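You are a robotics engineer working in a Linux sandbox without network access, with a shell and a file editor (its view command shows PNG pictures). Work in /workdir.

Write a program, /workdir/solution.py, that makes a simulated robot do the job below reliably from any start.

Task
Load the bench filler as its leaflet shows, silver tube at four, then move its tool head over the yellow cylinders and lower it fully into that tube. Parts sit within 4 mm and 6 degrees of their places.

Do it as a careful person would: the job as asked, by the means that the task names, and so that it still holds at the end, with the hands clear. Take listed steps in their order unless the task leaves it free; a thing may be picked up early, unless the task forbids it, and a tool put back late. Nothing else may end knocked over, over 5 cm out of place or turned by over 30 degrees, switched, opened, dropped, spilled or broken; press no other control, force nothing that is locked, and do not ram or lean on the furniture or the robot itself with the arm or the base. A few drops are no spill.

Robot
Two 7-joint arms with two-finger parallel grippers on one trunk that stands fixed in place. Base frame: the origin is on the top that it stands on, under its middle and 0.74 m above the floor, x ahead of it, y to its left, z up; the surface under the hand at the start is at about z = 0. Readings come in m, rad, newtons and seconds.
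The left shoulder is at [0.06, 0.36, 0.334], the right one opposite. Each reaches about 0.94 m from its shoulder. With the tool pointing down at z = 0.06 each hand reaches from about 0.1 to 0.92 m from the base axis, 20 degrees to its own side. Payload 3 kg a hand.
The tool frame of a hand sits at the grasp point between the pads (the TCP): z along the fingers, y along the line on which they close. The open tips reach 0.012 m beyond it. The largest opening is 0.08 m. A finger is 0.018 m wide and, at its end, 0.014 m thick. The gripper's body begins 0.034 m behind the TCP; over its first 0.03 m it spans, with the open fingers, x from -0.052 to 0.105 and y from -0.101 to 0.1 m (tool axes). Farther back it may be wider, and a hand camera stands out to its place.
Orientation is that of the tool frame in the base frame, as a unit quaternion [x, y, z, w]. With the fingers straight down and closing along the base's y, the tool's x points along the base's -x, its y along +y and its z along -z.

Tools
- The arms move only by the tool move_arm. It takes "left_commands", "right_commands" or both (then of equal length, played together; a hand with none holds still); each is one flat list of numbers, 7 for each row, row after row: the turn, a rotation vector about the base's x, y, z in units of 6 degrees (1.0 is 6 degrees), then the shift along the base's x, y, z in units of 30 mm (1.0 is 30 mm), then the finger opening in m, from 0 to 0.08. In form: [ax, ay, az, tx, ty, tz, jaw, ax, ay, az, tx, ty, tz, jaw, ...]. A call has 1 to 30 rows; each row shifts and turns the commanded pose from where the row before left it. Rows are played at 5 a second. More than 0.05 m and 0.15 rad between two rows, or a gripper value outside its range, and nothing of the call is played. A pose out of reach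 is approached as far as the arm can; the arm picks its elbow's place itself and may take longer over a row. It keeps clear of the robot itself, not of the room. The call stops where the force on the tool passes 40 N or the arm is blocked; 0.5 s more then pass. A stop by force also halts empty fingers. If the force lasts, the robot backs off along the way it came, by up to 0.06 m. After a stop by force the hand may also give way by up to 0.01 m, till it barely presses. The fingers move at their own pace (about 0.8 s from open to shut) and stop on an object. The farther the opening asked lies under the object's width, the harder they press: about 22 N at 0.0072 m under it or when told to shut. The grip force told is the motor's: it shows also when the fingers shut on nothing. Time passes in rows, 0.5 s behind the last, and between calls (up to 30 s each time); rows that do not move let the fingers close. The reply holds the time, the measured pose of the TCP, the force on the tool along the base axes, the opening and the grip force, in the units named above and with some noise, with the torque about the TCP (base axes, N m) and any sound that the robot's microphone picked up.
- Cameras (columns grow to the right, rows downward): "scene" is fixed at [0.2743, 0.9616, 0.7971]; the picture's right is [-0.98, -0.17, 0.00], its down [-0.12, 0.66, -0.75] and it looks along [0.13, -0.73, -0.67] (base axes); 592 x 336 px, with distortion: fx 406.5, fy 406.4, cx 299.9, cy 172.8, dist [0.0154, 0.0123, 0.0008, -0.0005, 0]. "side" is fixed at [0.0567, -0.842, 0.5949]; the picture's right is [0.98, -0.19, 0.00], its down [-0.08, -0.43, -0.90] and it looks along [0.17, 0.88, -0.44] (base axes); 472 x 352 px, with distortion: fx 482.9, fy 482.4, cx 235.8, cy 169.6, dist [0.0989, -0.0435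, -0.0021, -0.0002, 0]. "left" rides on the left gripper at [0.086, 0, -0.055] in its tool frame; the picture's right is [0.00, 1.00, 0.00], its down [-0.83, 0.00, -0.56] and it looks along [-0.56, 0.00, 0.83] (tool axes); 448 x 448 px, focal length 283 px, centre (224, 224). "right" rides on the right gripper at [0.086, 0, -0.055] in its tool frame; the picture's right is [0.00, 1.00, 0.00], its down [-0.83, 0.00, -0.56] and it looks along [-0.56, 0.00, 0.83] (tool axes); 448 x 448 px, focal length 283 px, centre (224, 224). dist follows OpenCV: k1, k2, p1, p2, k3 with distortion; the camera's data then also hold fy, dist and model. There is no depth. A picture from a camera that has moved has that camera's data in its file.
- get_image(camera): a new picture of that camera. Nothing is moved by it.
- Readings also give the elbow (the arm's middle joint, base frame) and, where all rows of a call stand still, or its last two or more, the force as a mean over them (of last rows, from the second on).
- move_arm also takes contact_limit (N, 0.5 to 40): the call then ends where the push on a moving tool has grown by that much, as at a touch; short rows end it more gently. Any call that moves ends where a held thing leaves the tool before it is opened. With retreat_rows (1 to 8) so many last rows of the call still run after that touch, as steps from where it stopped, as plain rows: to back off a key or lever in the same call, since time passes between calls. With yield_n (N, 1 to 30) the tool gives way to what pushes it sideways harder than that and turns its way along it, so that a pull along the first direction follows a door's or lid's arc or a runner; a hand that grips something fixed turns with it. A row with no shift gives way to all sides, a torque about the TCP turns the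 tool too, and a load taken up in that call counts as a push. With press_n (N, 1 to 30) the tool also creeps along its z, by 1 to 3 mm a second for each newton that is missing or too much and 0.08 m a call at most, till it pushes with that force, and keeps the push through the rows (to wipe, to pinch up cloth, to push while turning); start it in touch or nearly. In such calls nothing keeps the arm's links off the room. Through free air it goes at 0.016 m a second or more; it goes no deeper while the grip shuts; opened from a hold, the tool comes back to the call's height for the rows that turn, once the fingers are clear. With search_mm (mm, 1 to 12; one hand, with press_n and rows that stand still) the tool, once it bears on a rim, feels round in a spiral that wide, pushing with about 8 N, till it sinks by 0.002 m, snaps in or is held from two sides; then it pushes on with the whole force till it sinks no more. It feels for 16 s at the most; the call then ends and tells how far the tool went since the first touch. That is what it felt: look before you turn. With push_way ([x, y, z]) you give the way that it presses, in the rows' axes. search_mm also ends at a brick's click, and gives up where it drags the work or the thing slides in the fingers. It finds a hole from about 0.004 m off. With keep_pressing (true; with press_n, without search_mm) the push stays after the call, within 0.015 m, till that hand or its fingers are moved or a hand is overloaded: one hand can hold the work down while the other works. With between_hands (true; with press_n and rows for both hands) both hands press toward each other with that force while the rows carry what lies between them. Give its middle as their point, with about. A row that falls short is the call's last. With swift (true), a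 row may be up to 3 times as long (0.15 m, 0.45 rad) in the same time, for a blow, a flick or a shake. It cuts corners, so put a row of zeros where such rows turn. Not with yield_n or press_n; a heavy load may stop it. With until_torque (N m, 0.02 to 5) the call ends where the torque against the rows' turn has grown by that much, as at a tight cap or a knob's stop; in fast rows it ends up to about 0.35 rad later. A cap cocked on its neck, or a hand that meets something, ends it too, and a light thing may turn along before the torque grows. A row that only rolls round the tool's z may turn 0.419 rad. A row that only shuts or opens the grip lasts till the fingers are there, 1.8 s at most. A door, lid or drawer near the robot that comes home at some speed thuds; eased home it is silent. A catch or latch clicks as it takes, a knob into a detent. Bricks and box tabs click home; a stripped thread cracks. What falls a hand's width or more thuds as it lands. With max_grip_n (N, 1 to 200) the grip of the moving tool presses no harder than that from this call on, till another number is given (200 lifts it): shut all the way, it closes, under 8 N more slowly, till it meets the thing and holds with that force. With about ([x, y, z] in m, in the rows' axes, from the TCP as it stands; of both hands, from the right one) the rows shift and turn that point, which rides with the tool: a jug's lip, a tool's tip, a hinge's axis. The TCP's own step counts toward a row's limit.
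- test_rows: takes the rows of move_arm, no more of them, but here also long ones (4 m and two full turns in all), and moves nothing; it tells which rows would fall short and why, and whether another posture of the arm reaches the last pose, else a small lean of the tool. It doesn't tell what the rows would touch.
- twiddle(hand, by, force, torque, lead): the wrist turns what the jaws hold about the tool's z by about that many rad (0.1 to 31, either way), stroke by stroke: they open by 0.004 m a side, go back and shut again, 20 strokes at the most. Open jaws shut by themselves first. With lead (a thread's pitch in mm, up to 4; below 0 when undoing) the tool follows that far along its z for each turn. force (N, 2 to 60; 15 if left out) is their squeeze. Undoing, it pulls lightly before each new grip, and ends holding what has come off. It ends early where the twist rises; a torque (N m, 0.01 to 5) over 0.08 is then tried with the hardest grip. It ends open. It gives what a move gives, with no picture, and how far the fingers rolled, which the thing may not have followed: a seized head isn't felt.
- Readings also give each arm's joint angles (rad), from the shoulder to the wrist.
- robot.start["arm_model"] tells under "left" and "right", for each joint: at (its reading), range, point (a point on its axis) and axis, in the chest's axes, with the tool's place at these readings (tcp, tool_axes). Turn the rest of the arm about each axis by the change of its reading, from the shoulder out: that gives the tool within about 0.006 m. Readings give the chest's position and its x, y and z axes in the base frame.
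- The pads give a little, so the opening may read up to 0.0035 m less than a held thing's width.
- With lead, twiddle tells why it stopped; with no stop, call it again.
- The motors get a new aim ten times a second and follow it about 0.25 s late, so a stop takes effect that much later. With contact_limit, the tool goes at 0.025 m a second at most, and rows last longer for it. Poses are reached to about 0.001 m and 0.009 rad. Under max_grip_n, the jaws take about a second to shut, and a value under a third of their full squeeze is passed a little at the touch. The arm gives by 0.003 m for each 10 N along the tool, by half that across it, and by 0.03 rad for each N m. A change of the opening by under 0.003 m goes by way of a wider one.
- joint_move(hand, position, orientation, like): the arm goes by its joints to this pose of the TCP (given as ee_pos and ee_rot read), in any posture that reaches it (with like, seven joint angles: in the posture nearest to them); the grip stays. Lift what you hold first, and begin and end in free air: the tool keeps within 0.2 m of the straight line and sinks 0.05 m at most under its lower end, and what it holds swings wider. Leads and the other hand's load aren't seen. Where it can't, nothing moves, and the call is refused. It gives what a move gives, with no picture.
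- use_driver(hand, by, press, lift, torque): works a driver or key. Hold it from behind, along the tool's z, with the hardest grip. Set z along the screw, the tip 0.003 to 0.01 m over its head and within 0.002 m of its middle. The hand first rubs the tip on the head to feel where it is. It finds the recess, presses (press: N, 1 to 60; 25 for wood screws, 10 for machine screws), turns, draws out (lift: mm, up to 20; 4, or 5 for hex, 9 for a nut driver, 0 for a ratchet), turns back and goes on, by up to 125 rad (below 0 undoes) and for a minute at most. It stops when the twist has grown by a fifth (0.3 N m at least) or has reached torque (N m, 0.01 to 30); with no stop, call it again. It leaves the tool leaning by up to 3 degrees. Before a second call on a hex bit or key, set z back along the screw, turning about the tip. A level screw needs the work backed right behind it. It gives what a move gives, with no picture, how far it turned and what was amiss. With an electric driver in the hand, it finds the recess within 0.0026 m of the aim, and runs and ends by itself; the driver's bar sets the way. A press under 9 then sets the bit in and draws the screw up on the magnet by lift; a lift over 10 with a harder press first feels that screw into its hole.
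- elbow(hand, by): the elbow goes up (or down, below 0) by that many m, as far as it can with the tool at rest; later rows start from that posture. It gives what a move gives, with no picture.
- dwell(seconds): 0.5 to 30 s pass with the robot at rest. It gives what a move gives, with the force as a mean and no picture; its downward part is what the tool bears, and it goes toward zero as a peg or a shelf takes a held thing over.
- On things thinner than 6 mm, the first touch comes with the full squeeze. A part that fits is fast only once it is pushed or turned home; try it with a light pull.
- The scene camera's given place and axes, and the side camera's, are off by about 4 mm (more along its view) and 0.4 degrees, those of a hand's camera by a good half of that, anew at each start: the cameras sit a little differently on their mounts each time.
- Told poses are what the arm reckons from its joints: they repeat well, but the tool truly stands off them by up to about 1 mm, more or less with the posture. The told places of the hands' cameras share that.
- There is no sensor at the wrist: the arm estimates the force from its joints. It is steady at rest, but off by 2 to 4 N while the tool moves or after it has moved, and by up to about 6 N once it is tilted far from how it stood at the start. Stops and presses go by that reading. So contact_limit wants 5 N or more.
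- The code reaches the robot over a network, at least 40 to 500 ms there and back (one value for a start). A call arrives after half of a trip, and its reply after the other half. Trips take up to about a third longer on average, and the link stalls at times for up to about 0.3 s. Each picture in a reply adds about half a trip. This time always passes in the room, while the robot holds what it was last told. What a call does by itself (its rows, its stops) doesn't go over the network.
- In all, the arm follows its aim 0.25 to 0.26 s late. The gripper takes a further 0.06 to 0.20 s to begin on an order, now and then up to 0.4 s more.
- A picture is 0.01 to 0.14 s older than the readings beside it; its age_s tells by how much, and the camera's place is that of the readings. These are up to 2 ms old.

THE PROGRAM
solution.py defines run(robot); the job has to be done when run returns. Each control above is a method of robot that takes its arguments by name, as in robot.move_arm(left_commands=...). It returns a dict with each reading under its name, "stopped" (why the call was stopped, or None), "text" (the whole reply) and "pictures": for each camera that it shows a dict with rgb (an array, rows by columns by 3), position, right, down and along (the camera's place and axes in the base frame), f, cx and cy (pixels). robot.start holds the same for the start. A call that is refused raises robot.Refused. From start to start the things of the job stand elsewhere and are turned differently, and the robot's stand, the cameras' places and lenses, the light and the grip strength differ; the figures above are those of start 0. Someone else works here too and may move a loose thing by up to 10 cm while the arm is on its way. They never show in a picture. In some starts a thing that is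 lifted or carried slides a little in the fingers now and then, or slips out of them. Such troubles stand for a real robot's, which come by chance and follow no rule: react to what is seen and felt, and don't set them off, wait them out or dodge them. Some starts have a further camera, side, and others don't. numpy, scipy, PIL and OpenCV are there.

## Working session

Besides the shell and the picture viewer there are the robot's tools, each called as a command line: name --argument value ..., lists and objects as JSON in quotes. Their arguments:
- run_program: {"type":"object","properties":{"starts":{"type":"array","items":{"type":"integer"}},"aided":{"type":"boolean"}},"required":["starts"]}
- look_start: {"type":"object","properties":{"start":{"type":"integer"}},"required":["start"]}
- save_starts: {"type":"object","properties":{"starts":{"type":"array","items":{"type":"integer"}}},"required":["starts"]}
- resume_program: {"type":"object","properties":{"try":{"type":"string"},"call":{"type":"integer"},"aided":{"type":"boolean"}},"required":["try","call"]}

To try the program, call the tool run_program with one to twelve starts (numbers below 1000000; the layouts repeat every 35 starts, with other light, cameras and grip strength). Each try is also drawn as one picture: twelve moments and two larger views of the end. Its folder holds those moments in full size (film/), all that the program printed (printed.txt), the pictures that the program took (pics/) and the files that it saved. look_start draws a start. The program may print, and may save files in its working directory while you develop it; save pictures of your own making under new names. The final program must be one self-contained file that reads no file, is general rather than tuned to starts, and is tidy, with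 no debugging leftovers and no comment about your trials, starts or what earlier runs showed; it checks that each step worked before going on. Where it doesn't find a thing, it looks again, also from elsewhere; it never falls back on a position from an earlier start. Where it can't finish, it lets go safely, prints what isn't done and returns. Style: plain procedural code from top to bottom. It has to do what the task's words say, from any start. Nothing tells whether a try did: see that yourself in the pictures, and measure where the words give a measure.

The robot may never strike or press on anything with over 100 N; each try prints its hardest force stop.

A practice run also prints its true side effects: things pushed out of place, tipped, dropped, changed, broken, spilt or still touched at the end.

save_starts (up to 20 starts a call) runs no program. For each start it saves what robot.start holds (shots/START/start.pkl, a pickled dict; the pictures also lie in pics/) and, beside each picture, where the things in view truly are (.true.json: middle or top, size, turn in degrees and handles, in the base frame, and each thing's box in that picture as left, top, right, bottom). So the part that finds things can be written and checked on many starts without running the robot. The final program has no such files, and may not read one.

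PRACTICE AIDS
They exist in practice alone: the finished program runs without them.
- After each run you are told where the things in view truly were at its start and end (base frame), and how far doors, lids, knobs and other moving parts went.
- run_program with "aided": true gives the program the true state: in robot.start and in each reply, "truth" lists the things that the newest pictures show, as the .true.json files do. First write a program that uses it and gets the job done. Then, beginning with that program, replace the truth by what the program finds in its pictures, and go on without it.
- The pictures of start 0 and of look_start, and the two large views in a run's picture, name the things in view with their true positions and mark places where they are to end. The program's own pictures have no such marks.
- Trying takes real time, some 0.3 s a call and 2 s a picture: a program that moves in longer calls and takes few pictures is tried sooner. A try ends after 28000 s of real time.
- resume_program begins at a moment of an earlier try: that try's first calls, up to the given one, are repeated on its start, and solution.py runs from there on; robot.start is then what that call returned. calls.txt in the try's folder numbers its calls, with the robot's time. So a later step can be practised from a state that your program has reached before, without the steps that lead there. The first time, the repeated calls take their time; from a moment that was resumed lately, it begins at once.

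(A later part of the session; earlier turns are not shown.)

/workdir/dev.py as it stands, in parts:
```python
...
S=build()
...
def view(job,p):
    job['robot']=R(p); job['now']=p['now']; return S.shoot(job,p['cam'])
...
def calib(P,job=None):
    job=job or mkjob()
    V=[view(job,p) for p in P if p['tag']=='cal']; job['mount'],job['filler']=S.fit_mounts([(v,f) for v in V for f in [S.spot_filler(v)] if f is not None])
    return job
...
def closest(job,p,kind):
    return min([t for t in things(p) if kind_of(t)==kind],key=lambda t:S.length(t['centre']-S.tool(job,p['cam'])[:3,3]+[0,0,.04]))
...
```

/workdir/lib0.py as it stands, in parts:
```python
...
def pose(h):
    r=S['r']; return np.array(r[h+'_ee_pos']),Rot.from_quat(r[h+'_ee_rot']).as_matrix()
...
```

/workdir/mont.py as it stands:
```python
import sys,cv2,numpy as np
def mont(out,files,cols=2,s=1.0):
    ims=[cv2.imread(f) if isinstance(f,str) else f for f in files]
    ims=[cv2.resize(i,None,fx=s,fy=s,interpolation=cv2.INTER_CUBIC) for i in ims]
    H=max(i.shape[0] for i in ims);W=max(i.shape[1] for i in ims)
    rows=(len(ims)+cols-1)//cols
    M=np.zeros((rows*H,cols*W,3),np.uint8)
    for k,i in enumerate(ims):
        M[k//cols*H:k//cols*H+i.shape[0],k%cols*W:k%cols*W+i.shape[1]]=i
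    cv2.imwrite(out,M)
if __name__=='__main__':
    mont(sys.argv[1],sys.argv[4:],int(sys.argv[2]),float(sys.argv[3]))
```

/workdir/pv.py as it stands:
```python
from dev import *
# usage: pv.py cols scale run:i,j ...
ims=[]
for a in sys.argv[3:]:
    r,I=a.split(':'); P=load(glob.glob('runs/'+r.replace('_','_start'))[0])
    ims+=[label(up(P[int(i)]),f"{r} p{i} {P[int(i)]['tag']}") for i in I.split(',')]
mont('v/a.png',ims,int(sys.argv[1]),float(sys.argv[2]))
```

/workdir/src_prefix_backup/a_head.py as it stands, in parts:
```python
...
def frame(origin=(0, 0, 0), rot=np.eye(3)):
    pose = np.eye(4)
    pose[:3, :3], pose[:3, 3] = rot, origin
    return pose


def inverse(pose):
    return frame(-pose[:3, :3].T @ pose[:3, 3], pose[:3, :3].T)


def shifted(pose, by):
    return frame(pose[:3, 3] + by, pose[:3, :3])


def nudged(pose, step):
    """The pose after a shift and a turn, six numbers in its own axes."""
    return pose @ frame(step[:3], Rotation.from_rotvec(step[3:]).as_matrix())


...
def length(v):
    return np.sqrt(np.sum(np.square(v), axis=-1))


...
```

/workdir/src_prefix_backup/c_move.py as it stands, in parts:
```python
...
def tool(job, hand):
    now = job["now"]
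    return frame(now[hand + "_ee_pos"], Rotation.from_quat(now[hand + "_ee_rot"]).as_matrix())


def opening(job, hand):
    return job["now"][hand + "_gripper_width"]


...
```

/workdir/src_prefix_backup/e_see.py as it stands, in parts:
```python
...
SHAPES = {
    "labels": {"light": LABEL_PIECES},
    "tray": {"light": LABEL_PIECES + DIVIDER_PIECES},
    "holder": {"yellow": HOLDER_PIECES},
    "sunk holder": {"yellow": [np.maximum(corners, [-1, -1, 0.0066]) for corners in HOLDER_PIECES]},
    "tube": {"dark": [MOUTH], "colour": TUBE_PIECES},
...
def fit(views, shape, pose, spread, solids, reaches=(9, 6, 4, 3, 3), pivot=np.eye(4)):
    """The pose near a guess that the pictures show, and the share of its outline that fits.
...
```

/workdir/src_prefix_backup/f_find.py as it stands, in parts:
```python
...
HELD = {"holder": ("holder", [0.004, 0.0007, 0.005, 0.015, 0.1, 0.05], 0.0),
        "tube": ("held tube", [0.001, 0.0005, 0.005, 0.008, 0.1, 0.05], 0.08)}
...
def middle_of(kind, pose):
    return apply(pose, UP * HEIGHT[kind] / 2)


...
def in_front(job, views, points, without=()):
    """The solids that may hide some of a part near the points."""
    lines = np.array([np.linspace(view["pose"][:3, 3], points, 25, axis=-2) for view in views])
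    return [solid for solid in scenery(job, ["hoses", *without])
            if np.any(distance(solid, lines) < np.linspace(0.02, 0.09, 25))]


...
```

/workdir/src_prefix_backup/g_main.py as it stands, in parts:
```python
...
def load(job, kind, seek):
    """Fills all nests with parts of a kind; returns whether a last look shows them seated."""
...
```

```bash
cd /workdir && cat src/e_see.py
```

```text
# ---------------------------------------------------------------- pictures

def camera_pose(job, hand, picture):
    """A hand camera's pose as it is told, but tied to the place that is read for the tool."""
    axes = np.column_stack([picture["right"], picture["down"], picture["along"]])
    return frame(tool(job, hand)[:3, 3] + axes @ CAMERA[:3, :3].T @ CAMERA[:3, 3], axes)


def finger_solids(pose, jaw):
    return [box(pose, (-x, x), sorted((s * (jaw / 2 + y0), s * (jaw / 2 + y1))), z)
            for s in (-1, 1) for x, y0, y1, z in ((0.0095, -0.001, 0.015, (-0.009, 0.013)),
                                                  (0.0105, 0.002, 0.021, (-0.02, -0.005)),
                                                  (0.011, 0.008, 0.028, (-0.045, -0.014)))]


def shoot(job, hand):
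    """A picture from a hand's camera, with the channels in which edges are sought."""
    job["now"] = job["robot"].dwell(seconds=0.5)
    picture = job["robot"].get_image(camera=hand)["pictures"][hand]
    colour = np.sqrt(cv2.GaussianBlur(np.asarray(picture["rgb"], np.float32), (0, 0), 0.7) / 128)
    red, green, blue = np.moveaxis(colour, 2, 0)
    light = colour.mean(axis=2)
    return {"hand": hand, "joints": joints(job, hand),
            "pose": camera_pose(job, hand, picture) @ job["mount"][hand],
            "f": picture["f"], "centre": np.array([picture["cx"], picture["cy"]]) - 0.5,
            "fingers": finger_solids(tool(job, hand), opening(job, hand)),
            "colour": colour, "light": light, "dark": -light, "white": np.percentile(light, 70),
            "yellow": np.minimum(red, green) - blue, "red": red - np.maximum(green, blue)}


def project(view, points):
    local = apply(inverse(view["pose"]), points)
    return view["centre"] + view["f"] * local[..., :2] / np.maximum(local[..., 2:], 0.01)


def on_level(view, pixels, height):
    """Where the lines of sight through pixels meet a level plane."""
    flat = (np.asarray(pixels, float) - view["centre"]) / view["f"]
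    rays = flat @ view["pose"][:3, :2].T + view["pose"][:3, 2]
    eye = view["pose"][:3, 3]
    return eye + rays * (height - eye[2]) / np.minimum(rays[..., 2:], -1e-3)


def in_picture(view, pixels, border=2):
    size = np.array(view["light"].shape[::-1])
    return np.all((pixels >= border) & (pixels <= size - 1 - border), axis=-1)


def sample(image, pixels):
    if image.ndim == 3:
        return np.stack([sample(image[..., k], pixels) for k in range(image.shape[2])], axis=-1)
    return ndimage.map_coordinates(image, [pixels[..., 1], pixels[..., 0]], order=1, mode="nearest")


def hidden(eye, points, solids):
    """Which of the points lie in or behind one of the solids."""
    covered = np.zeros(len(points), bool)
    for solid in solids:
        to_solid, half, rounding = solid
        start = apply(to_solid, eye)
        size = half + [rounding, rounding, 0]
        t = (np.array([[-size], [size]]) - start) / (apply(to_solid, points) - start + 1e-12)
        first = np.maximum(t.min(axis=0).max(axis=1), 0)
        last = np.minimum(t.max(axis=0).min(axis=1), 1)
        hit = first < last
        if hit.any():
            shares = np.linspace(first[hit], last[hit], 9)[..., None]
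            covered[hit] |= distance(solid, eye + shares * (points[hit] - eye)).min(axis=0) < 0
    return covered


def visible(view, points, solids):
    return (in_picture(view, project(view, points))
            & ~hidden(view["pose"][:3, 3], points, solids + view["fingers"]))


# ---------------------------------------------------------------- fitting shapes to edges

HUE = 0.18


def block(x, y, z):
    return np.array(list(itertools.product(x, y, z)), float)


def lathe(*rings):
    """The corners of a round piece, given as (radius, height) pairs."""
    angles = np.linspace(0, 2 * np.pi, 40, endpoint=False)
    return np.array([(r * np.cos(a), r * np.sin(a), z) for r, z in rings for a in angles])


def both(half, middle=0.0):
    return middle - half, middle + half


def bevelled(middle, half, bevel):
    return np.vstack([block(*map(both, half - less, middle)) for less in bevel * (1 - np.eye(3))])


LABEL_PIECES = [block(both(0.0066), both(0.0082), [0]) + label for label in LABELS]
DIVIDER_PIECES = [block(both(0.029), both(0.0072, y * PITCH), [0.0223]) for y in np.arange(-1.5, 2)]
HOLDER_PIECES = [bevelled((0, 0, 0.005), (0.02785, 0.02785, 0.00445), 0.00115),
                 lathe((0.02275, 0.009), (0.02275, 0.0681), (0.02185, HOLDER_HEIGHT))]
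TUBE_PIECES = [lathe((0.0128, 0), (0.0128, 0.09), (NECK_RADIUS, 0.0945)),
               lathe((NECK_RADIUS, 0.09), (NECK_RADIUS, TUBE_HEIGHT))]
MOUTH = lathe((NECK_RADIUS - 0.001, TUBE_HEIGHT))

# A shape lists channels, each with the convex pieces that together stand out in it. Where two
# outlines run close together, the first one counts.
SHAPES = {
    "labels": {"light": LABEL_PIECES},
    "tray": {"light": LABEL_PIECES + DIVIDER_PIECES},
    "holder": {"yellow": HOLDER_PIECES},
    "sunk holder": {"yellow": [np.maximum(corners, [-1, -1, 0.0066]) for corners in HOLDER_PIECES]},
    "tube": {"dark": [MOUTH], "colour": TUBE_PIECES},
    "glossy tube": {"dark": [MOUTH], "gloss": TUBE_PIECES},
    "held tube": {"colour": TUBE_PIECES, "dark": [MOUTH]},
    "handle": {"red": [bevelled((HANDLE_X, 0, HANDLE_Z), (0.0225, 0.0105, 0.0095), 0.0025)]},
}


def outline(view, pose, pieces, solids, taken):
    """Points on the pieces' visible outline, away from the taken pixels, and its normals there."""
    eye = apply(inverse(pose), view["pose"][:3, 3])
    points, normals, hulls = [np.zeros((0, 3))], [np.zeros((0, 2))], []
    for corners in pieces:
        if np.ptp(corners[:, 2]) == 0 and unit(eye - corners[0])[2] < 0.25:
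            continue
        pixels = project(view, apply(pose, corners))
        order = cv2.convexHull(pixels.astype(np.float32), returnPoints=False)[:, 0]
        order = np.append(order, order[0])
        sides = np.diff(pixels[order], axis=0)
        outward = unit(sides)[:, ::-1] * [1, -1]
        way = np.append(0, np.cumsum(length(sides)))
        count = int(np.clip(way[-1] / 2, 8, 300))
        at = np.interp((np.arange(count) + 0.5) * way[-1] / count, way, np.arange(len(way)))
        side = np.minimum(at.astype(int), len(sides) - 1)
        first, second = corners[order[side]], corners[order[side + 1]]
        points.append(first + (at - side)[:, None] * (second - first))
        normals.append(outward[side])
        hulls.append((outward, np.sum(outward * pixels[order[:-1]], axis=1)))
    points, normals = np.vstack(points), np.vstack(normals)
    keep = visible(view, apply(pose, points), solids)
    beyond = project(view, apply(pose, points)) + normals
    keep &= np.all(length(beyond[:, None] - taken) > 6, axis=1)
    for outward, limits in hulls:
        keep &= np.any(beyond @ outward.T > limits, axis=1)
    return points[keep], normals[keep]


def edges(image, pixels, normals, reach, glossy):
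    """How far along each normal the image falls most (in colour: changes most), and how much.

    A glossy thing has strong edges within it, and a faint outline that is calm outside.
    """
    steps = np.arange(-reach - 0.5, reach + 0.6, 0.5)
    spots = pixels[:, None] + steps[:, None] * normals[:, None]
    fall = sum(sample(image, spots - normals[:, None] + aside)
               - sample(image, spots + normals[:, None] + aside)
               for s in (-0.8, 0.8) for aside in [normals[:, None, ::-1] * [s, -s]]) / 2
    if image.ndim == 3:
        fall = length(fall)
    before, here, after = fall[:, :-2], fall[:, 1:-1], fall[:, 2:]
    peaks = np.where((here > before) & (here >= after), np.maximum(here, 0), 0)
    merit = np.sqrt(peaks)
    if glossy:
        outside = np.minimum(np.arange(here.shape[1])[:, None] + np.arange(4, 10), here.shape[1] - 1)
        merit = np.minimum(peaks, 0.1) / (0.03 + np.abs(here[:, outside]).max(axis=2))
        peaks = 1.6 * peaks
    best = np.arange(len(pixels)), np.argmax(merit / (1 + (steps[1:-1] / reach) ** 2), axis=1)
    bend = np.minimum(before + after - 2 * here, -1e-6)
    return steps[1:-1][best[1]] + np.clip((before - after) / bend / 4, -0.3, 0.3)[best], peaks[best]


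def misfit(view, shape, poses, solids, reach):
    """A row for each point of a shape's outline at the first of the poses.

    It tells how far the point moves outward in each further pose, its normal, how far out the
    picture's edge lies, and how plain that is. Hue is blurred in the pictures, so the shortest
    reach goes by the whole colour.
    """
    rows, pixels = [], np.zeros((0, 2))
    for channel, pieces in SHAPES[shape].items():
        points, normals = outline(view, poses[0], pieces, solids, pixels)
        pixels, *moved = [project(view, apply(pose, points)) for pose in poses]
        sharp = reach <= 3 and channel in ("yellow", "red")
        image = view["colour" if sharp or channel == "gloss" else channel]
        offset, contrast = edges(image, pixels, normals, reach, channel == "gloss")
        if sharp:
            contrast *= ((sample(view[channel], pixels - 3 * normals) > HUE)
                         & (sample(view[channel], pixels + 3 * normals) < HUE + 0.05))
        rows.append(np.column_stack([*np.sum((moved - pixels) * normals, axis=2), normals, offset,
                                     np.clip((contrast - 0.03) / 0.07, 0, 1)]))
    return np.vstack(rows)


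def fit(views, shape, pose, spread, solids, reaches=(9, 6, 4, 3, 3), pivot=np.eye(4)):
    """The pose near a guess that the pictures show, and the share of its outline that fits.

    The spread tells how far the guess may be off, as a shift and a turn of the pivot, a frame
    in the shape. Each round seeks edges within its reach in pixels. The outline may be a little
    wider or narrower, and each picture after the first a little out of place.
    """
    spread = np.concatenate([spread, [0.3, 1e-4, 1e-4], [0.25, 0.25] * (len(views) - 1)])
    x = 0 * spread
    for reach in reaches:
        poses = [nudged(pose @ pivot, x[:6] + step) @ inverse(pivot)
                 for step in 1e-5 * np.eye(7, 6, -1)]
        rows = [misfit(view, shape, poses, solids, reach) for view in views]
        normals, rows = block_diag(*[some[:, 6:8] for some in rows]), np.vstack(rows)
        slopes = np.column_stack([rows[:, :6] / 1e-5, np.ones(len(rows)), normals])
        misses, trust, step = rows[:, 8] - slopes[:, 6:] @ x[6:], rows[:, 9], 0 * x
        for scale in np.geomspace(reach, reach / 4, 5):
            weighted = slopes.T * trust / (1 + ((misses - slopes @ step) / scale) ** 2) ** 2
            step = np.linalg.solve(weighted @ slopes + np.diag(2 / spread ** 2),
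                                   weighted @ misses - 2 * x / spread ** 2)
        x += step
    matched = np.sqrt(trust) * np.clip(1.6 - np.abs(misses - slopes @ step), 0, 1)
    rarity = np.sum(normals @ normals.T > 0.95, axis=1) ** -0.5
    return (nudged(pose @ pivot, x[:6]) @ inverse(pivot),
            min(matched.sum() / max(len(trust), 30), matched @ rarity / max(rarity.sum(), 1)))


def peaks_of(image, size, count):
    """The pixels of the highest local maxima."""
    rows, columns = np.nonzero(image == ndimage.maximum_filter(image, size))
    order = np.argsort(-image[rows, columns])[:count]
    return np.column_stack([columns, rows])[order]


def spot_filler(view):
    """The filler's pose, from five white labels in a row beside five dark nests, or None."""
    blur = 0.0035 * view["f"] / (view["pose"][2, 3] - LABEL_Z)
    light = cv2.GaussianBlur(view["light"], (0, 0), blur)
    peaks = peaks_of(light - cv2.GaussianBlur(light, (0, 0), 2 * blur), int(4 * blur), 250)
    spots = on_level(view, peaks, LABEL_Z)
    black = np.vstack([LABELS + by for by in ((-LABEL_X, 0, 0), (0, -0.022, 0), (0, 0.022, 0))])
    best, found = 1.05, None
    for a, b in spots[np.argwhere(np.abs(length(spots[:, None] - spots) - 4 * PITCH) < 0.018)]:
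        pose = frame((a + b) / 2, turn(2, np.arctan2(b[0] - a[0], a[1] - b[1]))) @ frame(-LABELS[2])
        stretch = [1, length(a - b) / (4 * PITCH), 1]
        contrast = (sample(light, project(view, apply(pose, LABELS * stretch))).min()
                    / sample(light, project(view, apply(pose, black * stretch))).max())
        if contrast > best:
            best, found = contrast, pose
    if found is None:
        return None
    spread = [0.005, 0.005, 0.01, 0.02, 1e-4, 0.03]
    found, share = fit([view], "labels", found, spread, [], (2 * blur, 2 * blur, 3, 3))
    log("filler contrast %.2f share %.2f" % (best, share))  #DBG
    return found if share > 0.7 else None


def fit_mounts(sightings):
    """How the cameras truly sit on the hands, and the filler's pose, from (view, filler) pairs."""
    def unpack(x):
        return ({"left": nudged(np.eye(4), x[:6]), "right": nudged(np.eye(4), x[6:12])},
                nudged(upright(sightings[0][1], 0.0), x[12:18]))

    def misses(x):
        mounts, filler = unpack(x)
        pixels = [project({**view, "pose": shifted(view["pose"], arm_error) @ mounts[view["hand"]]},
                          apply(filler, LABELS)) - project(view, apply(seen, LABELS))
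                  for (view, seen), arm_error in zip(sightings, x[18:].reshape(-1, 3))]
        return np.append(np.ravel(pixels) / 0.15, x / spread)

    spread = np.array([0.0025, 0.0025, 0.005, 0.004, 0.004, 0.004] * 2
                      + [0.02, 0.02, 0.0006, 0.001, 0.001, 0.05] + [0.0003] * 3 * len(sightings))
    x = least_squares(misses, 0 * spread, x_scale=spread).x
    log("mounts", (1000 * x[[0, 1, 2, 6, 7, 8]]).round(1), np.degrees(x[[3, 4, 5, 9, 10, 11]]).round(2), "rms %.2f" % (0.15 * misses(x)[:-len(x)].std()), unpack(x)[1][:3, 3], np.degrees(unpack(x)[1][1, 0]).round(2))  #DBG
    return unpack(x)


def spot_leaflet(job, view):
    """The pose of the cream card behind the filler, at the middle of its foot, or None."""
    def warmth(inset):
        corners = block([0], both(CARD_WIDTH / 2 - inset), (inset, CARD_LENGTH)) @ turn(1, -CARD_LEAN)
        rim = np.vstack(np.linspace(corners[[0, 0, 2]], corners[[1, 2, 3]], 22)[1:-1])
        points = np.vstack([apply(pose, rim) for pose in poses])
        red, green, blue = sample(view["colour"], project(view, points)).T
        return np.where(visible(view, points, [filler_solids(job)["rail"]]),
                        (red - blue) / (green + 0.01), np.nan).reshape(len(poses), -1)

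    place = np.array([LEAFLET_X, LEAFLET_Y, 0])
    for scale in (1, 0.5, 0.25, 0.1):
        places = place + scale * job["random"].normal(0, (0.02, 0.05, 0.05), (600, 3))
        poses = [job["filler"] @ frame((x, y, 0), turn(2, yaw)) for x, y, yaw in places]
        margin = 0.002 + 0.014 * scale
        plain = np.nan_to_num(np.clip((warmth(margin) - warmth(-margin)) / 0.04, -1, 1)).mean(axis=1)
        place = places[np.argmax(plain)]
    log("leaflet", apply(poses[np.argmax(plain)], (0.0965, 0, 0)), np.degrees(place[2]).round(1), "plain %.2f" % plain.max())  #DBG
    return poses[np.argmax(plain)] if plain.max() > 0.4 else None


def spot_head(job, view):
    """Reads the carriage's place and the head's depth from the red handle; returns success."""
    red = cv2.GaussianBlur(np.float32(view["red"] > HUE + 0.07), (0, 0), 12)
    to_filler = inverse(job["filler"])
    eye = apply(to_filler, view["pose"][:3, 3])
    for point in apply(to_filler, on_level(view, peaks_of(red, 25, 3), HANDLE_Z)):
        _, y, z = eye + (point - eye) * (HANDLE_X - eye[0]) / (point[0] - eye[0])
        if abs(z - HANDLE_Z + HEAD_STROKE / 2) < HEAD_STROKE:
            pose, share = fit([view], "handle", job["filler"] @ frame((0, y, z - HANDLE_Z)),
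                              [1e-5, 0.01, 0.01, 1e-5, 1e-5, 1e-5], [])
            log("head", (to_filler @ pose)[1:3, 3], "share %.2f" % share)  #DBG
            if share > 0.6:
                job["carriage"], job["lowered"] = (to_filler @ pose)[1:3, 3] * [1, -1]
                return True
    return False
```

```bash
cd /workdir && cat dev.py data.py; ls -t t*.py | head -20; grep -l fit_held *.py; ls runs | tr '\n' ' '; df -h . | tail -1
```

```text
import sys,types,time,numpy as np,cv2
from data import *
np.set_printoptions(precision=4,suppress=True,linewidth=200)
def build(names=('a_head','b_kin','c_move','d_plan','e_see','f_find','g_main')):
    m=types.ModuleType('S'); m.log=lambda *a:(print(*a) if m.VERBOSE else None); m.VERBOSE=False; m.note=lambda **k:None; m.against=lambda *a:''
    for n in names: exec(compile(open(f'src/{n}.py').read(),f'src/{n}.py','exec'),m.__dict__)
    return m
S=build()
class R:
    def __init__(s,p): s.p=p
    def dwell(s,seconds): return s.p['now']
    def get_image(s,camera): return {'pictures':{camera:s.p['pic']}}
def mkjob():
    return dict(mount={h:np.eye(4) for h in S.HANDS},shoulder={'left':np.array([.06,.36,.334]),'right':np.array([.06,-.36,.334])},carriage=0.255,lowered=0,parts=[],filler=None,leaflet=None,disproved=[],names=__import__('itertools').count())
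def view(job,p):
    job['robot']=R(p); job['now']=p['now']; return S.shoot(job,p['cam'])
def draw(p,v,items,scale=1,crop=None):
    I=cv2.resize(np.ascontiguousarray(p['pic']['rgb'][...,::-1]),None,fx=scale,fy=scale,interpolation=cv2.INTER_CUBIC); c=None
    for shape,pose,solids,col in items:
        for ch,pieces in S.SHAPES[shape].items():
            pts,n=S.outline(v,pose,pieces,solids,np.zeros((0,2))); px=(S.project(v,S.apply(pose,pts))+0.5)*scale-0.5
            if c is None: c=(S.project(v,S.apply(pose,np.vstack(pieces)))+0.5)*scale; c=(c.min(0)+c.max(0))/2
            for u in px: cv2.circle(I,tuple(np.round(u).astype(int)),0,col,-1)
    if crop: I=cv2.getRectSubPix(I,crop,tuple(np.round(c)+0.5))
    return np.ascontiguousarray(I[::-1,::-1])
def calib(P,job=None):
    job=job or mkjob()
    V=[view(job,p) for p in P if p['tag']=='cal']; job['mount'],job['filler']=S.fit_mounts([(v,f) for v in V for f in [S.spot_filler(v)] if f is not None])
    return job
def tpose(t):
    return S.frame([*t['centre'][:2],t['foot_top_z'][0]],S.turn(2,np.radians(t['yaw'])))
def kind_of(t): return 'tube' if 'tube' in t['name'] else 'holder' if 'yellow cyl' in t['name'] else None
def closest(job,p,kind):
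    return min([t for t in things(p) if kind_of(t)==kind],key=lambda t:S.length(t['centre']-S.tool(job,p['cam'])[:3,3]+[0,0,.04]))
def tsolids(job,p,but=None):
    sol=list(S.filler_solids(job).values())+S.room_solids(job)
    for t in things(p):
        if kind_of(t) and t is not but and t['tilt']<20: sol+=S.part_solids(dict(kind=kind_of(t),pose=tpose(t)))
    return sol
def drawm(p,v,items,scale=3,crop=(300,300)):
    I=cv2.resize(np.ascontiguousarray(p['pic']['rgb'][...,::-1]),None,fx=scale,fy=scale,interpolation=cv2.INTER_CUBIC); c=None
    for shape,pose,solids in items:
        px=np.zeros((0,2))
        for ch,pieces in S.SHAPES[shape].items():
            pts,n=S.outline(v,pose,pieces,solids,px); px=S.project(v,S.apply(pose,pts)); pieces=list(S.SHAPES[shape].values())[-1]
            if c is None: c=(S.project(v,S.apply(pose,np.vstack(pieces)))+0.5)*scale; c=(c.min(0)+c.max(0))/2
            if not len(pts): continue
            sharp=ch in('yellow','red'); off,con=S.edges(v['colour' if sharp else ch],px,n,3,False)
            pol=(S.sample(v[ch],px-3*n)>S.HUE)&(S.sample(v[ch],px+3*n)<S.HUE+0.05) if sharp else con>-1
            for u,o,k,g in zip(px,off,con,pol):
                col=(255,0,255) if not g else (255,0,0) if k<0.06 else (0,255,0) if abs(o)<1.2 else (0,0,255)
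                cv2.circle(I,tuple(np.round((u+0.5)*scale-0.5).astype(int)),1,col,-1)
    if crop: I=cv2.getRectSubPix(I,crop,tuple(np.round(c)+0.5))
    return np.ascontiguousarray(I[::-1,::-1])
def label(I,t):
    cv2.putText(I,t,(3,14),0,0.45,(0,0,0),3); cv2.putText(I,t,(3,14),0,0.45,(255,255,255),1); return I
import pickle,glob,numpy as np,cv2
from mont import mont
RUNS={int(d.split('start')[1]):d for d in sorted(glob.glob('runs/01[23]_start*'))}
def load(s):
    P=pickle.load(open((RUNS[s] if isinstance(s,int) else s)+'/P.pkl','rb'))
    for i,p in enumerate(P): p['tag']=p.get('notes',[{}])[0].get('tag',''); p['i']=i
    return P
def up(p): return np.ascontiguousarray(p['pic']['rgb'][::-1,::-1,::-1])
def things(p): return p['truth']['things'] if isinstance(p['truth'],dict) else p['truth']
t59.py
t58.py
t52.py
t57.py
t56.py
t55.py
t54.py
t53.py
t51.py
toy4.py
t_rec.py
toy.py
toy5.py
t49.py
t50.py
t48.py
t46.py
t47.py
t45.py
t44.py
p1.py
solution.py
t7.py
t_held.py
003_start3 004_start3 005_start3 006_start3 007_start3 008_start3 009_start3 010_start3 011_start3 012_start0 012_start1 013_start10 013_start11 013_start12 013_start2 013_start4 013_start5 013_start6 013_start7 013_start8 013_start9 014_start0 014_start3 015_start10 015_start3 015_start5 015_start6 016_start3 017_start0 017_start1 017_start3 017_start5 018_start10 018_start2 018_start4 018_start5 018_start6 018_start7 018_start8 018_start9 019_start0 019_start1 019_start3 019_start6 020_start11 020_start12 020_start14 020_start6 021_start1 021_start11 021_start3 022_start15 022_start16 022_start17 022_start18 022_start19 022_start2 022_start20 022_start21 022_start22 022_start5 023_start17 023_start18 023_start23 023_start24 024_start3 025_start25 025_start26 025_start27 026_start28 026_start29 027_start30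 027_start31 027_start32 027_start33 028_start0 028_start17 028_start30 028_start31 028_start5 028_start6 /dev/vda        252G   10G   72G  13% /
```

```bash
cd /workdir && cat t_held.py | head -40; grep -h "held share" runs/02[2-8]*/log.txt | awk '{print $6}' | sort | uniq -c | head -60 | tr '\n' ' '; echo; grep -n -B0 -A0 "held share 0.[0-6]" runs/02[2-8]*/log.txt | cut -c6-200 | sed 's/log.txt:[0-9]*://; s/  */ /g' | head -70
```

```text
from dev import *
from multiprocessing import Pool
def one(s):
    P=load(s); job=calib(P); E=[]; ims=[]
    for p in P:
        if p['tag'] in('shut holder','over holder'):
            kind=p['tag'].split()[1]; v=view(job,p); t=closest(job,p,kind); T=S.tool(job,p['cam']); job['filler']=job['fillers'][p['cam']]; sol=tsolids(job,p,t)
            if p['tag'].startswith('shut'): grip=S.inverse(T)@tpose(t); continue
            if S.opening(job,p['cam'])<.02: continue
            t0=time.time(); G,sh=S.fit_held(v,kind,T@grip,T,sol); dt=time.time()-t0
            F,fs,ex=S.fit(v,'tray',job['filler'],[.001,.001,3e-4,1e-5,1e-5,2e-3],[b for b in tsolids(job,p) if not np.allclose(b[1][2],0.011) or b[1][1]<.1],(5,3,3))
            y0=round((job['filler'][1,3]+.255)/.05)*.05; TF=np.array([.36,y0-.255,0]); c=S.apply(G,(0,0,t['size'][2]/2))
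            e=1000*(c-t['centre']); e1=1000*(S.apply(S.inverse(job['filler']),c)-(t['centre']-TF)); e2=1000*(S.apply(S.inverse(F),c)-(t['centre']-TF)); te=np.degrees(S.tilt(G))-t['tilt']
            if np.abs(e2).max()>1.7 or abs(te)>1.6 or sh<0.7: print(s,p['i'],e2.round(1),'tilt',t['tilt'],round(te,1),'sh %.2f'%sh,'tray %.2f'%fs); ims.append(draw(p,v,[(kind,G,sol,(0,0,255))],1,(260,380)))
            E.append([*e,*e1[:2],*e2[:2],te,sh,fs,ex,dt])
    return E,ims
R_=Pool(2).map(one,sorted(RUNS)); e=sum([r[0] for r in R_],[])
print(len(e),'\n',np.mean(e,0).round(2),'\n',np.std(e,0).round(2),np.min(e,0)[8:].round(2))
mont('v/a.png',sum([r[1] for r in R_],[])[:18],6,1)
     14 0.00       1 0.45       1 0.46       1 0.47       1 0.51       3 0.54       3 0.55       1 0.56       1 0.57       1 0.58       2 0.59       2 0.60       2 0.61       2 0.62       3 0.63       2 0.64       2 0.65       1 0.66       1 0.67       4 0.68       3 0.69       2 0.71       3 0.72       4 0.73       6 0.74       5 0.75       3 0.76       4 0.77       9 0.78       7 0.79      15 0.80       7 0.81      18 0.82      15 0.83      13 0.84      22 0.85      26 0.86      31 0.87      31 0.88      26 0.89      27 0.90      27 0.91      32 0.92      28 0.93      37 0.94      43 0.95      24 0.96      24 0.97      15 0.98      11 0.99       3 1.00 
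022_start15/[255 365 p36] held share 0.69 change [ 0.1 0.1 -0.9] [ 0. -0. 0.] true [0.359, 0.169, 0.185] err [ 0.6 -0.5 -0.6] tilt 0.1/0 yaw 0.0

022_start15/[259 370 p37] held share 0.69 change [0. 0.2 0. ] [ 0.1 -0. 0. ] true [0.359, 0.169, 0.154] err [ 0.3 -0.2 -0.4] tilt 0.1/0 yaw 0.0

022_start16/[160 259 p28] held share 0.55 change [ 0.1 -0.3 -0.4] [-0.1 -0. 0.6] true [0.36, 0.043, 0.101] err [-0.4 -0.5 -0.4] tilt 0.3/0 yaw -0.6

022_start16/[164 264 p29] held share 0.58 change [ 0.1 -0.1 -0.7] [-0.1 -0. 0.1] true [0.36, 0.043, 0.066] err [-0.1 0.1 -1.2] tilt 0.3/0 yaw -0.0

022_start17/[224 327 p33] held share 0.45 change [ -4.4 3.4 -19. ] [ 2. 2.4 -1.1] true [0.382, 0.082, 0.191] err [-24.6 11.2 -24.4] tilt 3.2/44 yaw 0.0

022_start17/[228 330 p34] held share 0.46 change [-2.4 2.1 0.4] [ 1. 1.1 -0.2] true [0.384, 0.083, 0.179] err [-25.4 10.7 -25.2] tilt 1.6/47 yaw 0.0

022_start17/[233 336 p35] held share 0.47 change [-2.9 1.9 0.4] [ 0.9 1.4 -0. ] true [0.384, 0.082, 0.18] err [-25.8 11.9 -26.2] tilt 1.5/49 yaw 0.0

022_start17/[284 472 p47] held share 0.00 change [0. 0. 0.] [0. 0. 0.] true [0.358, 0.089, 0.188] err [ 1.6 3.1 -2.1] tilt 0.2/2 yaw 0.0

022_start17/[288 476 p48] held share 0.00 change [0. 0. 0.] [0. 0. 0.] true [0.358, 0.089, 0.155] err [ 1.6 3.3 -1.1] tilt 0.2/2 yaw 0.0

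022_start17/[293 480 p49] held share 0.00 change [0. 0. 0.] [0. 0. 0.] true [0.358, 0.089, 0.155] err [ 1.9 3.5 -2. ] tilt 0.2/2 yaw 0.0

022_start17/[299 502 p50] held share 0.00 change [0. 0. 0.] [0. 0. 0.] true [0.356, 0.09, 0.154] err [ 2.5 4.7 -2.2] tilt 0.0/3 yaw 0.0

022_start17/[302 504 p51] held share 0.00 change [0. 0. 0.] [0. 0. 0.] true [0.357, 0.088, 0.153] err [ 1.9 5. -1.4] tilt 0.1/3 yaw 0.0

022_start17/[308 526 p52] held share 0.00 change [0. 0. 0.] [0. 0. 0.] true [0.357, 0.084, 0.155] err [ 3.1 3.9 -2.5] tilt 0.1/2 yaw 0.0

022_start17/[311 528 p53] held share 0.00 change [0. 0. 0.] [0. 0. 0.] true [0.357, 0.087, 0.155] err [ 2.4 3.4 -3. ] tilt 0.3/2 yaw 0.0

022_start17/[319 554 p54] held share 0.00 change [0. 0. 0.] [0. 0. 0.] true [0.34, -0.061, 0.161] err [-0.7 5.4 -3.3] tilt 0.1/2 yaw 0.0
022_start17/[323 557 p55] held share 0.00 change [0. 0. 0.] [0. 0. 0.] true [0.34, -0.06, 0.129] err [-0.6 4.5 -3. ] tilt 0.1/2 yaw 0.0

022_start17/[328 564 p56] held share 0.00 change [0. 0. 0.] [0. 0. 0.] true [0.34, -0.06, 0.128] err [-0.5 4.3 -2.7] tilt 0.1/2 yaw 0.0

022_start18/[291 528 p53] held share 0.00 change [0. 0. 0.] [0. 0. 0.] true [0.352, 0.17, 0.191] err [ 6.8 -25.3 -5.5] tilt 0.1/45 yaw 0.0

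022_start18/[295 532 p54] held share 0.00 change [0. 0. 0.] [0. 0. 0.] true [0.352, 0.17, 0.158] err [ 7.4 -25.9 -4.9] tilt 0.1/45 yaw 0.0

022_start18/[507 967 p90] held share 0.68 change [-0.3 -1.4 -6.5] [-0.1 0.3 0.2] true [0.36, 0.22, 0.182] err [-1.1 -1. -3.4] tilt 0.5/0 yaw 0.0

022_start18/[511 971 p91] held share 0.67 change [-0. -0.2 -0. ] [-0.1 0. -0. ] true [0.36, 0.221, 0.156] err [-0.9 -0.5 -2.8] tilt 0.1/1 yaw 0.0

022_start19/[83 120 p15] held share 0.59 change [ 0.5 0.1 -0.7] [ 0. -0.1 -0. ] true [0.36, 0.271, 0.101] err [-0.3 -0.3 -0.6] tilt 0.1/0 yaw -0.2

022_start19/[162 229 p27] held share 0.66 change [ 0.2 0.1 -0.4] [ 0. -0. -0.2] true [0.359, 0.042, 0.101] err [ 0.8 0.8 -0.4] tilt 0.1/0 yaw -0.3

022_start20/[163 226 p28] held share 0.55 change [ 0.3 0.1 -0.2] [ 0.4 -0.3 0.7] true [0.36, 0.043, 0.101] err [ 0.1 -0.8 -0.3] tilt 0.5/0 yaw 0.6

022_start20/[167 230 p29] held share 0.56 change [-0. -0.1 -0.1] [-0.1 -0. -0.4] true [0.36, 0.043, 0.065] err [-0.2 -0.7 -0.2] tilt 0.1/1 yaw 0.6

022_start20/[469 796 p71] held share 0.00 change [0. 0. 0.] [0. 0. 0.] true [0.36, 0.347, 0.185] err [ 0.6 -0.5 0.6] tilt 0.2/1 yaw 0.0

022_start20/[473 800 p72] held share 0.00 change [0. 0. 0.] [0. 0. 0.] true [0.36, 0.347, 0.153] err [-0. -0.8 0.5] tilt 0.2/1 yaw 0.0

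023_start18/[122 186 p20] held share 0.63 change [ 0.5 1.3 -1.8] [ 1. -1.1 -0.1] true [0.361, 0.22, 0.101] err [-2.1 0.5 -2.2] tilt 1.7/0 yaw -0.1

023_start18/[126 190 p21] held share 0.62 change [-0.9 -0.5 0.4] [-0.7 1.4 -0.2] true [0.36, 0.219, 0.066] err [-2. 0.7 -1.1] tilt 1.4/1 yaw -0.3

023_start23/[149 190 p27] held share 0.63 change [-0.2 0.2 -0.3] [ 0.1 0. -0.1] true [0.36, 0.044, 0.101] err [-0.8 -0.5 -0.3] tilt 0.1/0 yaw -0.2

023_start23/[153 193 p28] held share 0.65 change [-0.7 -0.2 0.3] [-0.4 1. -0.3] true [0.36, 0.043, 0.065] err [-0.3 0.2 0.5] tilt 1.1/0 yaw -0.5

023_start24/[147 186 p27] held share 0.68 change [-0. 0.3 -0.2] [0.1 0. 0. ] true [0.36, 0.044, 0.101] err [-0.2 0. -0.3] tilt 0.3/0 yaw 0.2

023_start24/[151 189 p28] held share 0.68 change [0.1 0.2 0.1] [ 0.1 -0. -0.1] true [0.359, 0.043, 0.065] err [0.2 0.3 0.2] tilt 0.4/0 yaw 0.1

025_start25/[151 291 p24] held share 0.60 change [ 0.4 0.2 -0.9] [ 0.6 -0.7 1.5] true [0.36, 0.144, 0.101] err [-0.5 -0.9 -1. ] tilt 1.0/0 yaw 0.4

025_start25/[155 297 p25] held share 0.68 change [-0.1 -0.2 0.3] [-0.1 0. -0.2] true [0.361, 0.143, 0.066] err [-1.8 -0.4 -0.6] tilt 0.1/1 yaw 0.6

025_start26/[144 223 p27] held share 0.54 change [ 3.2 1. -5.9] [ 1.3 -4. 1.1] true [0.359, 0.043, 0.101] err [ 0.8 0.6 -5.9] tilt 4.0/0 yaw 1.0
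```

```bash
cd /workdir && grep "held share 0.[0-6]" runs/02[5-8]*/log.txt | cut -c6-200 | sed 's/log.txt://; s/  */ /g; s/held share//' | tail -n +3
```

```text
025_start26/[144 223 p27]  0.54 change [ 3.2 1. -5.9] [ 1.3 -4. 1.1] true [0.359, 0.043, 0.101] err [ 0.8 0.6 -5.9] tilt 4.0/0 yaw 1.0
025_start26/[148 228 p28]  0.54 change [ 0.1 -0.3 0.3] [-0. -1.5 -0.5] true [0.36, 0.043, 0.071] err [-0.7 0.7 -6. ] tilt 1.5/4 yaw 0.6
025_start27/[147 196 p27]  0.64 change [ 1.5 0.4 -0.9] [ 0.7 -1.9 0.1] true [0.361, -0.056, 0.102] err [-0.1 -0.4 -1.4] tilt 2.0/0 yaw 0.3
025_start27/[151 200 p28]  0.63 change [-1.6 -0.6 0.7] [-1. 2.3 0.1] true [0.36, -0.056, 0.066] err [-0.2 -0.6 -0.4] tilt 2.4/2 yaw 0.2
025_start27/[154 203 p29]  0.64 change [ 0. -0. -0.] [ 0. 0. -0.] true [0.361, -0.057, 0.065] err [-1. 0. -0.3] tilt 0.3/1 yaw 0.3
027_start33/[160 236 p30]  0.55 change [-0.4 0.2 0.3] [0.1 0.1 0.1] true [0.36, 0.044, 0.102] err [-0.9 0. -1. ] tilt 0.2/0 yaw 0.0
027_start33/[164 240 p31]  0.59 change [-0.2 -0.1 -0.1] [0. 0.1 0.1] true [0.36, 0.044, 0.066] err [-1.2 -0.2 -1.4] tilt 0.3/0 yaw 0.1
028_start0/[122 225 p25]  0.60 change [-0.1 1.1 -0.5] [ 0.9 -1.2 0.8] true [0.36, 0.071, 0.101] err [-0.1 -1.2 -0.6] tilt 1.7/0 yaw 0.7
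028_start0/[126 232 p26]  0.65 change [-0.1 -0.2 0.2] [-0.1 0. -0.3] true [0.36, 0.07, 0.065] err [-0.3 -1.3 0.1] tilt 0.3/1 yaw 0.9
028_start30/[579 1195 p123]  0.69 change [-0.1 -0. -0.2] [ 0. 0.1 -0.1] true [0.36, 0.445, 0.153] err [-0.1 0.5 -0.1] tilt 0.1/0 yaw 0.0
028_start31/[548 992 p113]  0.61 change [0.3 0.2 0.2] [ 0.2 -0.2 0.1] true [0.579, 0.535, 0.098] err [0.4 0.5 0.3] tilt 90.2/90 yaw 0.0
028_start31/[552 998 p114]  0.62 change [ 0. -0. 0.2] [0.1 0. 0.1] true [0.579, 0.535, 0.081] err [0.1 0.2 0.2] tilt 90.3/90 yaw 0.0
028_start31/[571 1044 p117]  0.61 change [14.4 53. 24.1] [32.8 -8.1 -1.1] true [0.23, 0.113, 0.143] err [ 6.1 23.7 14.1] tilt 33.9/2 yaw 0.0
028_start6/[502 909 p103]  0.57 change [ 2.2 -4.6 -2.1] [0.1 0.9 0. ] true [0.23, 0.015, 0.095] err [ 2.1 -4.6 1.2] tilt 89.4/78 yaw 0.0
028_start6/[506 914 p104]  0.54 change [ 0.1 -0.1 -0. ] [-0. 0. 0.] true [0.23, 0.015, 0.076] err [-0.1 -0.1 4.7] tilt 89.9/75 yaw 0.0
028_start6/[534 965 p109]  0.51 change [-0.1 -1. 20.6] [-7.1 -5.2 -0.2] true [0.233, 0.009, 0.087] err [-2.5 4.8 5.7] tilt 98.7/88 yaw 0.0
```

```bash
cd /workdir && cat > t60.py <<'EOF'
# held silver tubes: shares of the right and the best wrong fit, for two edge rules
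from dev import *
from multiprocessing import Pool
S.SHAPES['held glossy']={"gloss": S.TUBE_PIECES, "dark": [S.MOUTH]}
def one(d):
    P=load(d)
    try: job=calib(P)
    except Exception: return []
    out=[]
    for p in P:
        if p['tag']!='held tube': continue
        v=view(job,p); 
        if not 0.02<S.opening(job,p['cam'])<0.03: continue
        try: t=closest(job,p,'tube')
        except ValueError: continue
        if 'silver' not in t['name'] or t['tilt']>4: continue
        T=S.tool(job,p['cam']); pose=S.frame(np.array(t['centre'])-[0,0,.0575])
        if S.length(np.array(t['centre'])-T[:3,3])>0.07: continue
        axes=np.column_stack([np.cross(T[:3,1],pose[:3,2]),T[:3,1],pose[:3,2]]); pads=S.frame(T[:3,3],S.Rotation.from_matrix(axes).as_matrix()); pivot=S.inverse(pose)@pads
        sol=S.in_front(job,[v],S.middle_of('tube',pose)); row=[]
        for shape in('held tube','held glossy'):
            F=[S.fit([v],shape,S.shifted(S.nudged(pads,[0,0,0,0,sw,0]),-S.UP*sl)@S.inverse(pivot),S.HELD['tube'][1],sol,(16,11,7,4,3,3),pivot) for sl in(0,.006) for sw in [*S.SLIGHT_SWINGS,*S.WIDE_SWINGS]]
            e=np.array([S.length((S.middle_of('tube',f)-t['centre'])[:2]) for f,_ in F]); sh=np.array([s for _,s in F])
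            row+=[max(sh[e<.002],default=0),max(sh[e>.004],default=0)]
        out.append((d[5:],p['i'],*row))
    return out
if __name__=='__main__':
    R_=sum(Pool(2).map(one,sorted(glob.glob('runs/02[2-8]*'))),[])
    A=np.array([r[2:] for r in R_]); print(len(A),A.mean(0),np.percentile(A[:,0]-A[:,1],[0,5,25,50]),np.percentile(A[:,2]-A[:,3],[0,5,25,50]))
    for r in R_:
        if min(r[2]-r[3],r[4]-r[5])<0.08: print(r[:2],np.round(r[2:],2))
EOF
time OMP_NUM_THREADS=1 python t60.py
```

```text
42 [0.7681 0.5986 0.7282 0.6121] [-0.0834  0.0142  0.108   0.1607] [-0.6693 -0.2259  0.0921  0.1411]
('022_start16', 38) [0.76 0.49 0.7  0.64]
('022_start17', 66) [0.82 0.51 0.57 0.68]
('022_start18', 90) [0.71 0.68 0.69 0.55]
('022_start18', 91) [0.71 0.65 0.81 0.63]
('022_start19', 49) [0.77 0.63 0.   0.61]
('022_start20', 39) [0.79 0.63 0.   0.67]
('022_start22', 39) [0.81 0.58 0.56 0.6 ]
('027_start32', 46) [0.79 0.51 0.41 0.64]
('027_start33', 63) [0.78 0.64 0.72 0.65]
('028_start31', 117) [0.6  0.58 0.6  0.57]
('028_start31', 131) [0.69 0.7  0.85 0.72]
('028_start31', 132) [0.62 0.71 0.78 0.75]
('028_start6', 112) [0.73 0.67 0.89 0.66]
('028_start6', 113) [0.73 0.65 0.87 0.67]
('028_start6', 114) [0.71 0.64 0.86 0.65]
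real	1m25.937s
user	2m38.792s
sys	0m1.911s
```

```bash
cd /workdir && python - <<'EOF'
s=open('t60.py').read()
i=s.index("        for shape in('held tube','held glossy'):"); j=s.index("        out.append((d[5:]")
s=s[:i]+'''        F=[S.fit([v],'held tube',S.shifted(S.nudged(pads,[0,0,0,0,sw,0]),-S.UP*sl)@S.inverse(pivot),S.HELD['tube'][1],sol,(16,11,7,4,3,3),pivot) for sl in(0,.006) for sw in [*S.SLIGHT_SWINGS,*S.WIDE_SWINGS]]
        G=[S.fit([v],'held glossy',f,np.array(S.HELD['tube'][1])/20,sol,(3,),pivot)[1] for f,_ in F]
        e=np.array([S.length((S.middle_of('tube',f)-t['centre'])[:2]) for f,_ in F]); a=np.array([s for _,s in F]); b=np.array(G)
        for sh in(a,np.maximum(a,b),(a+b)/2,b): row+=[max(sh[e<.002],default=0),max(sh[e>.004],default=0)]
        row+=[1000*e[np.argmax(a*(e>.004))]]
'''+s[j:s.index("    A=np.array")]+'''    A=np.array([r[2:] for r in R_]); print(len(A),A.mean(0))
    for k in range(4): print(np.percentile(A[:,2*k]-A[:,2*k+1],[0,5,10,25,50]))
    for r in R_:
        if min(r[2]-r[3],r[4]-r[5])<0.08: print(r[:2],np.round(r[2:],2))
'''
open('t60.py','w').write(s)
EOF
time OMP_NUM_THREADS=1 python t60.py; python pv.py 3 1 028_31:117,132 028_6:113
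```

```text
42 [ 0.7681  0.5986  0.7782  0.6283  0.7708  0.6115  0.7754  0.6276 18.289 ]
[-0.0834  0.0142  0.0583  0.108   0.1607]
[-0.0358  0.004   0.0564  0.0839  0.1232]
[-0.0378  0.0048  0.0372  0.0945  0.1392]
[-0.0358 -0.0118  0.0564  0.0819  0.1225]
('022_start18', 90) [0.71 0.68 0.71 0.7  0.7  0.69 0.69 0.7  4.73]
('022_start18', 91) [ 0.71  0.65  0.73  0.76  0.72  0.71  0.73  0.76 22.67]
('022_start19', 49) [ 0.77  0.63  0.78  0.7   0.77  0.67  0.78  0.7  23.49]
('023_start23', 37) [0.76 0.64 0.76 0.68 0.75 0.66 0.75 0.68 5.1 ]
('028_start31', 117) [0.6  0.58 0.64 0.58 0.62 0.58 0.64 0.58 4.9 ]
('028_start31', 131) [ 0.69  0.7   0.69  0.73  0.69  0.71  0.69  0.73 23.35]
('028_start31', 132) [ 0.62  0.71  0.76  0.74  0.69  0.72  0.76  0.74 22.91]
('028_start6', 112) [0.73 0.67 0.75 0.69 0.74 0.68 0.75 0.69 5.27]
('028_start6', 113) [0.73 0.65 0.73 0.66 0.73 0.65 0.73 0.66 7.16]
('028_start6', 114) [0.71 0.64 0.73 0.66 0.72 0.64 0.73 0.66 8.19]
real	1m9.008s
user	2m10.166s
sys	0m1.504s
```

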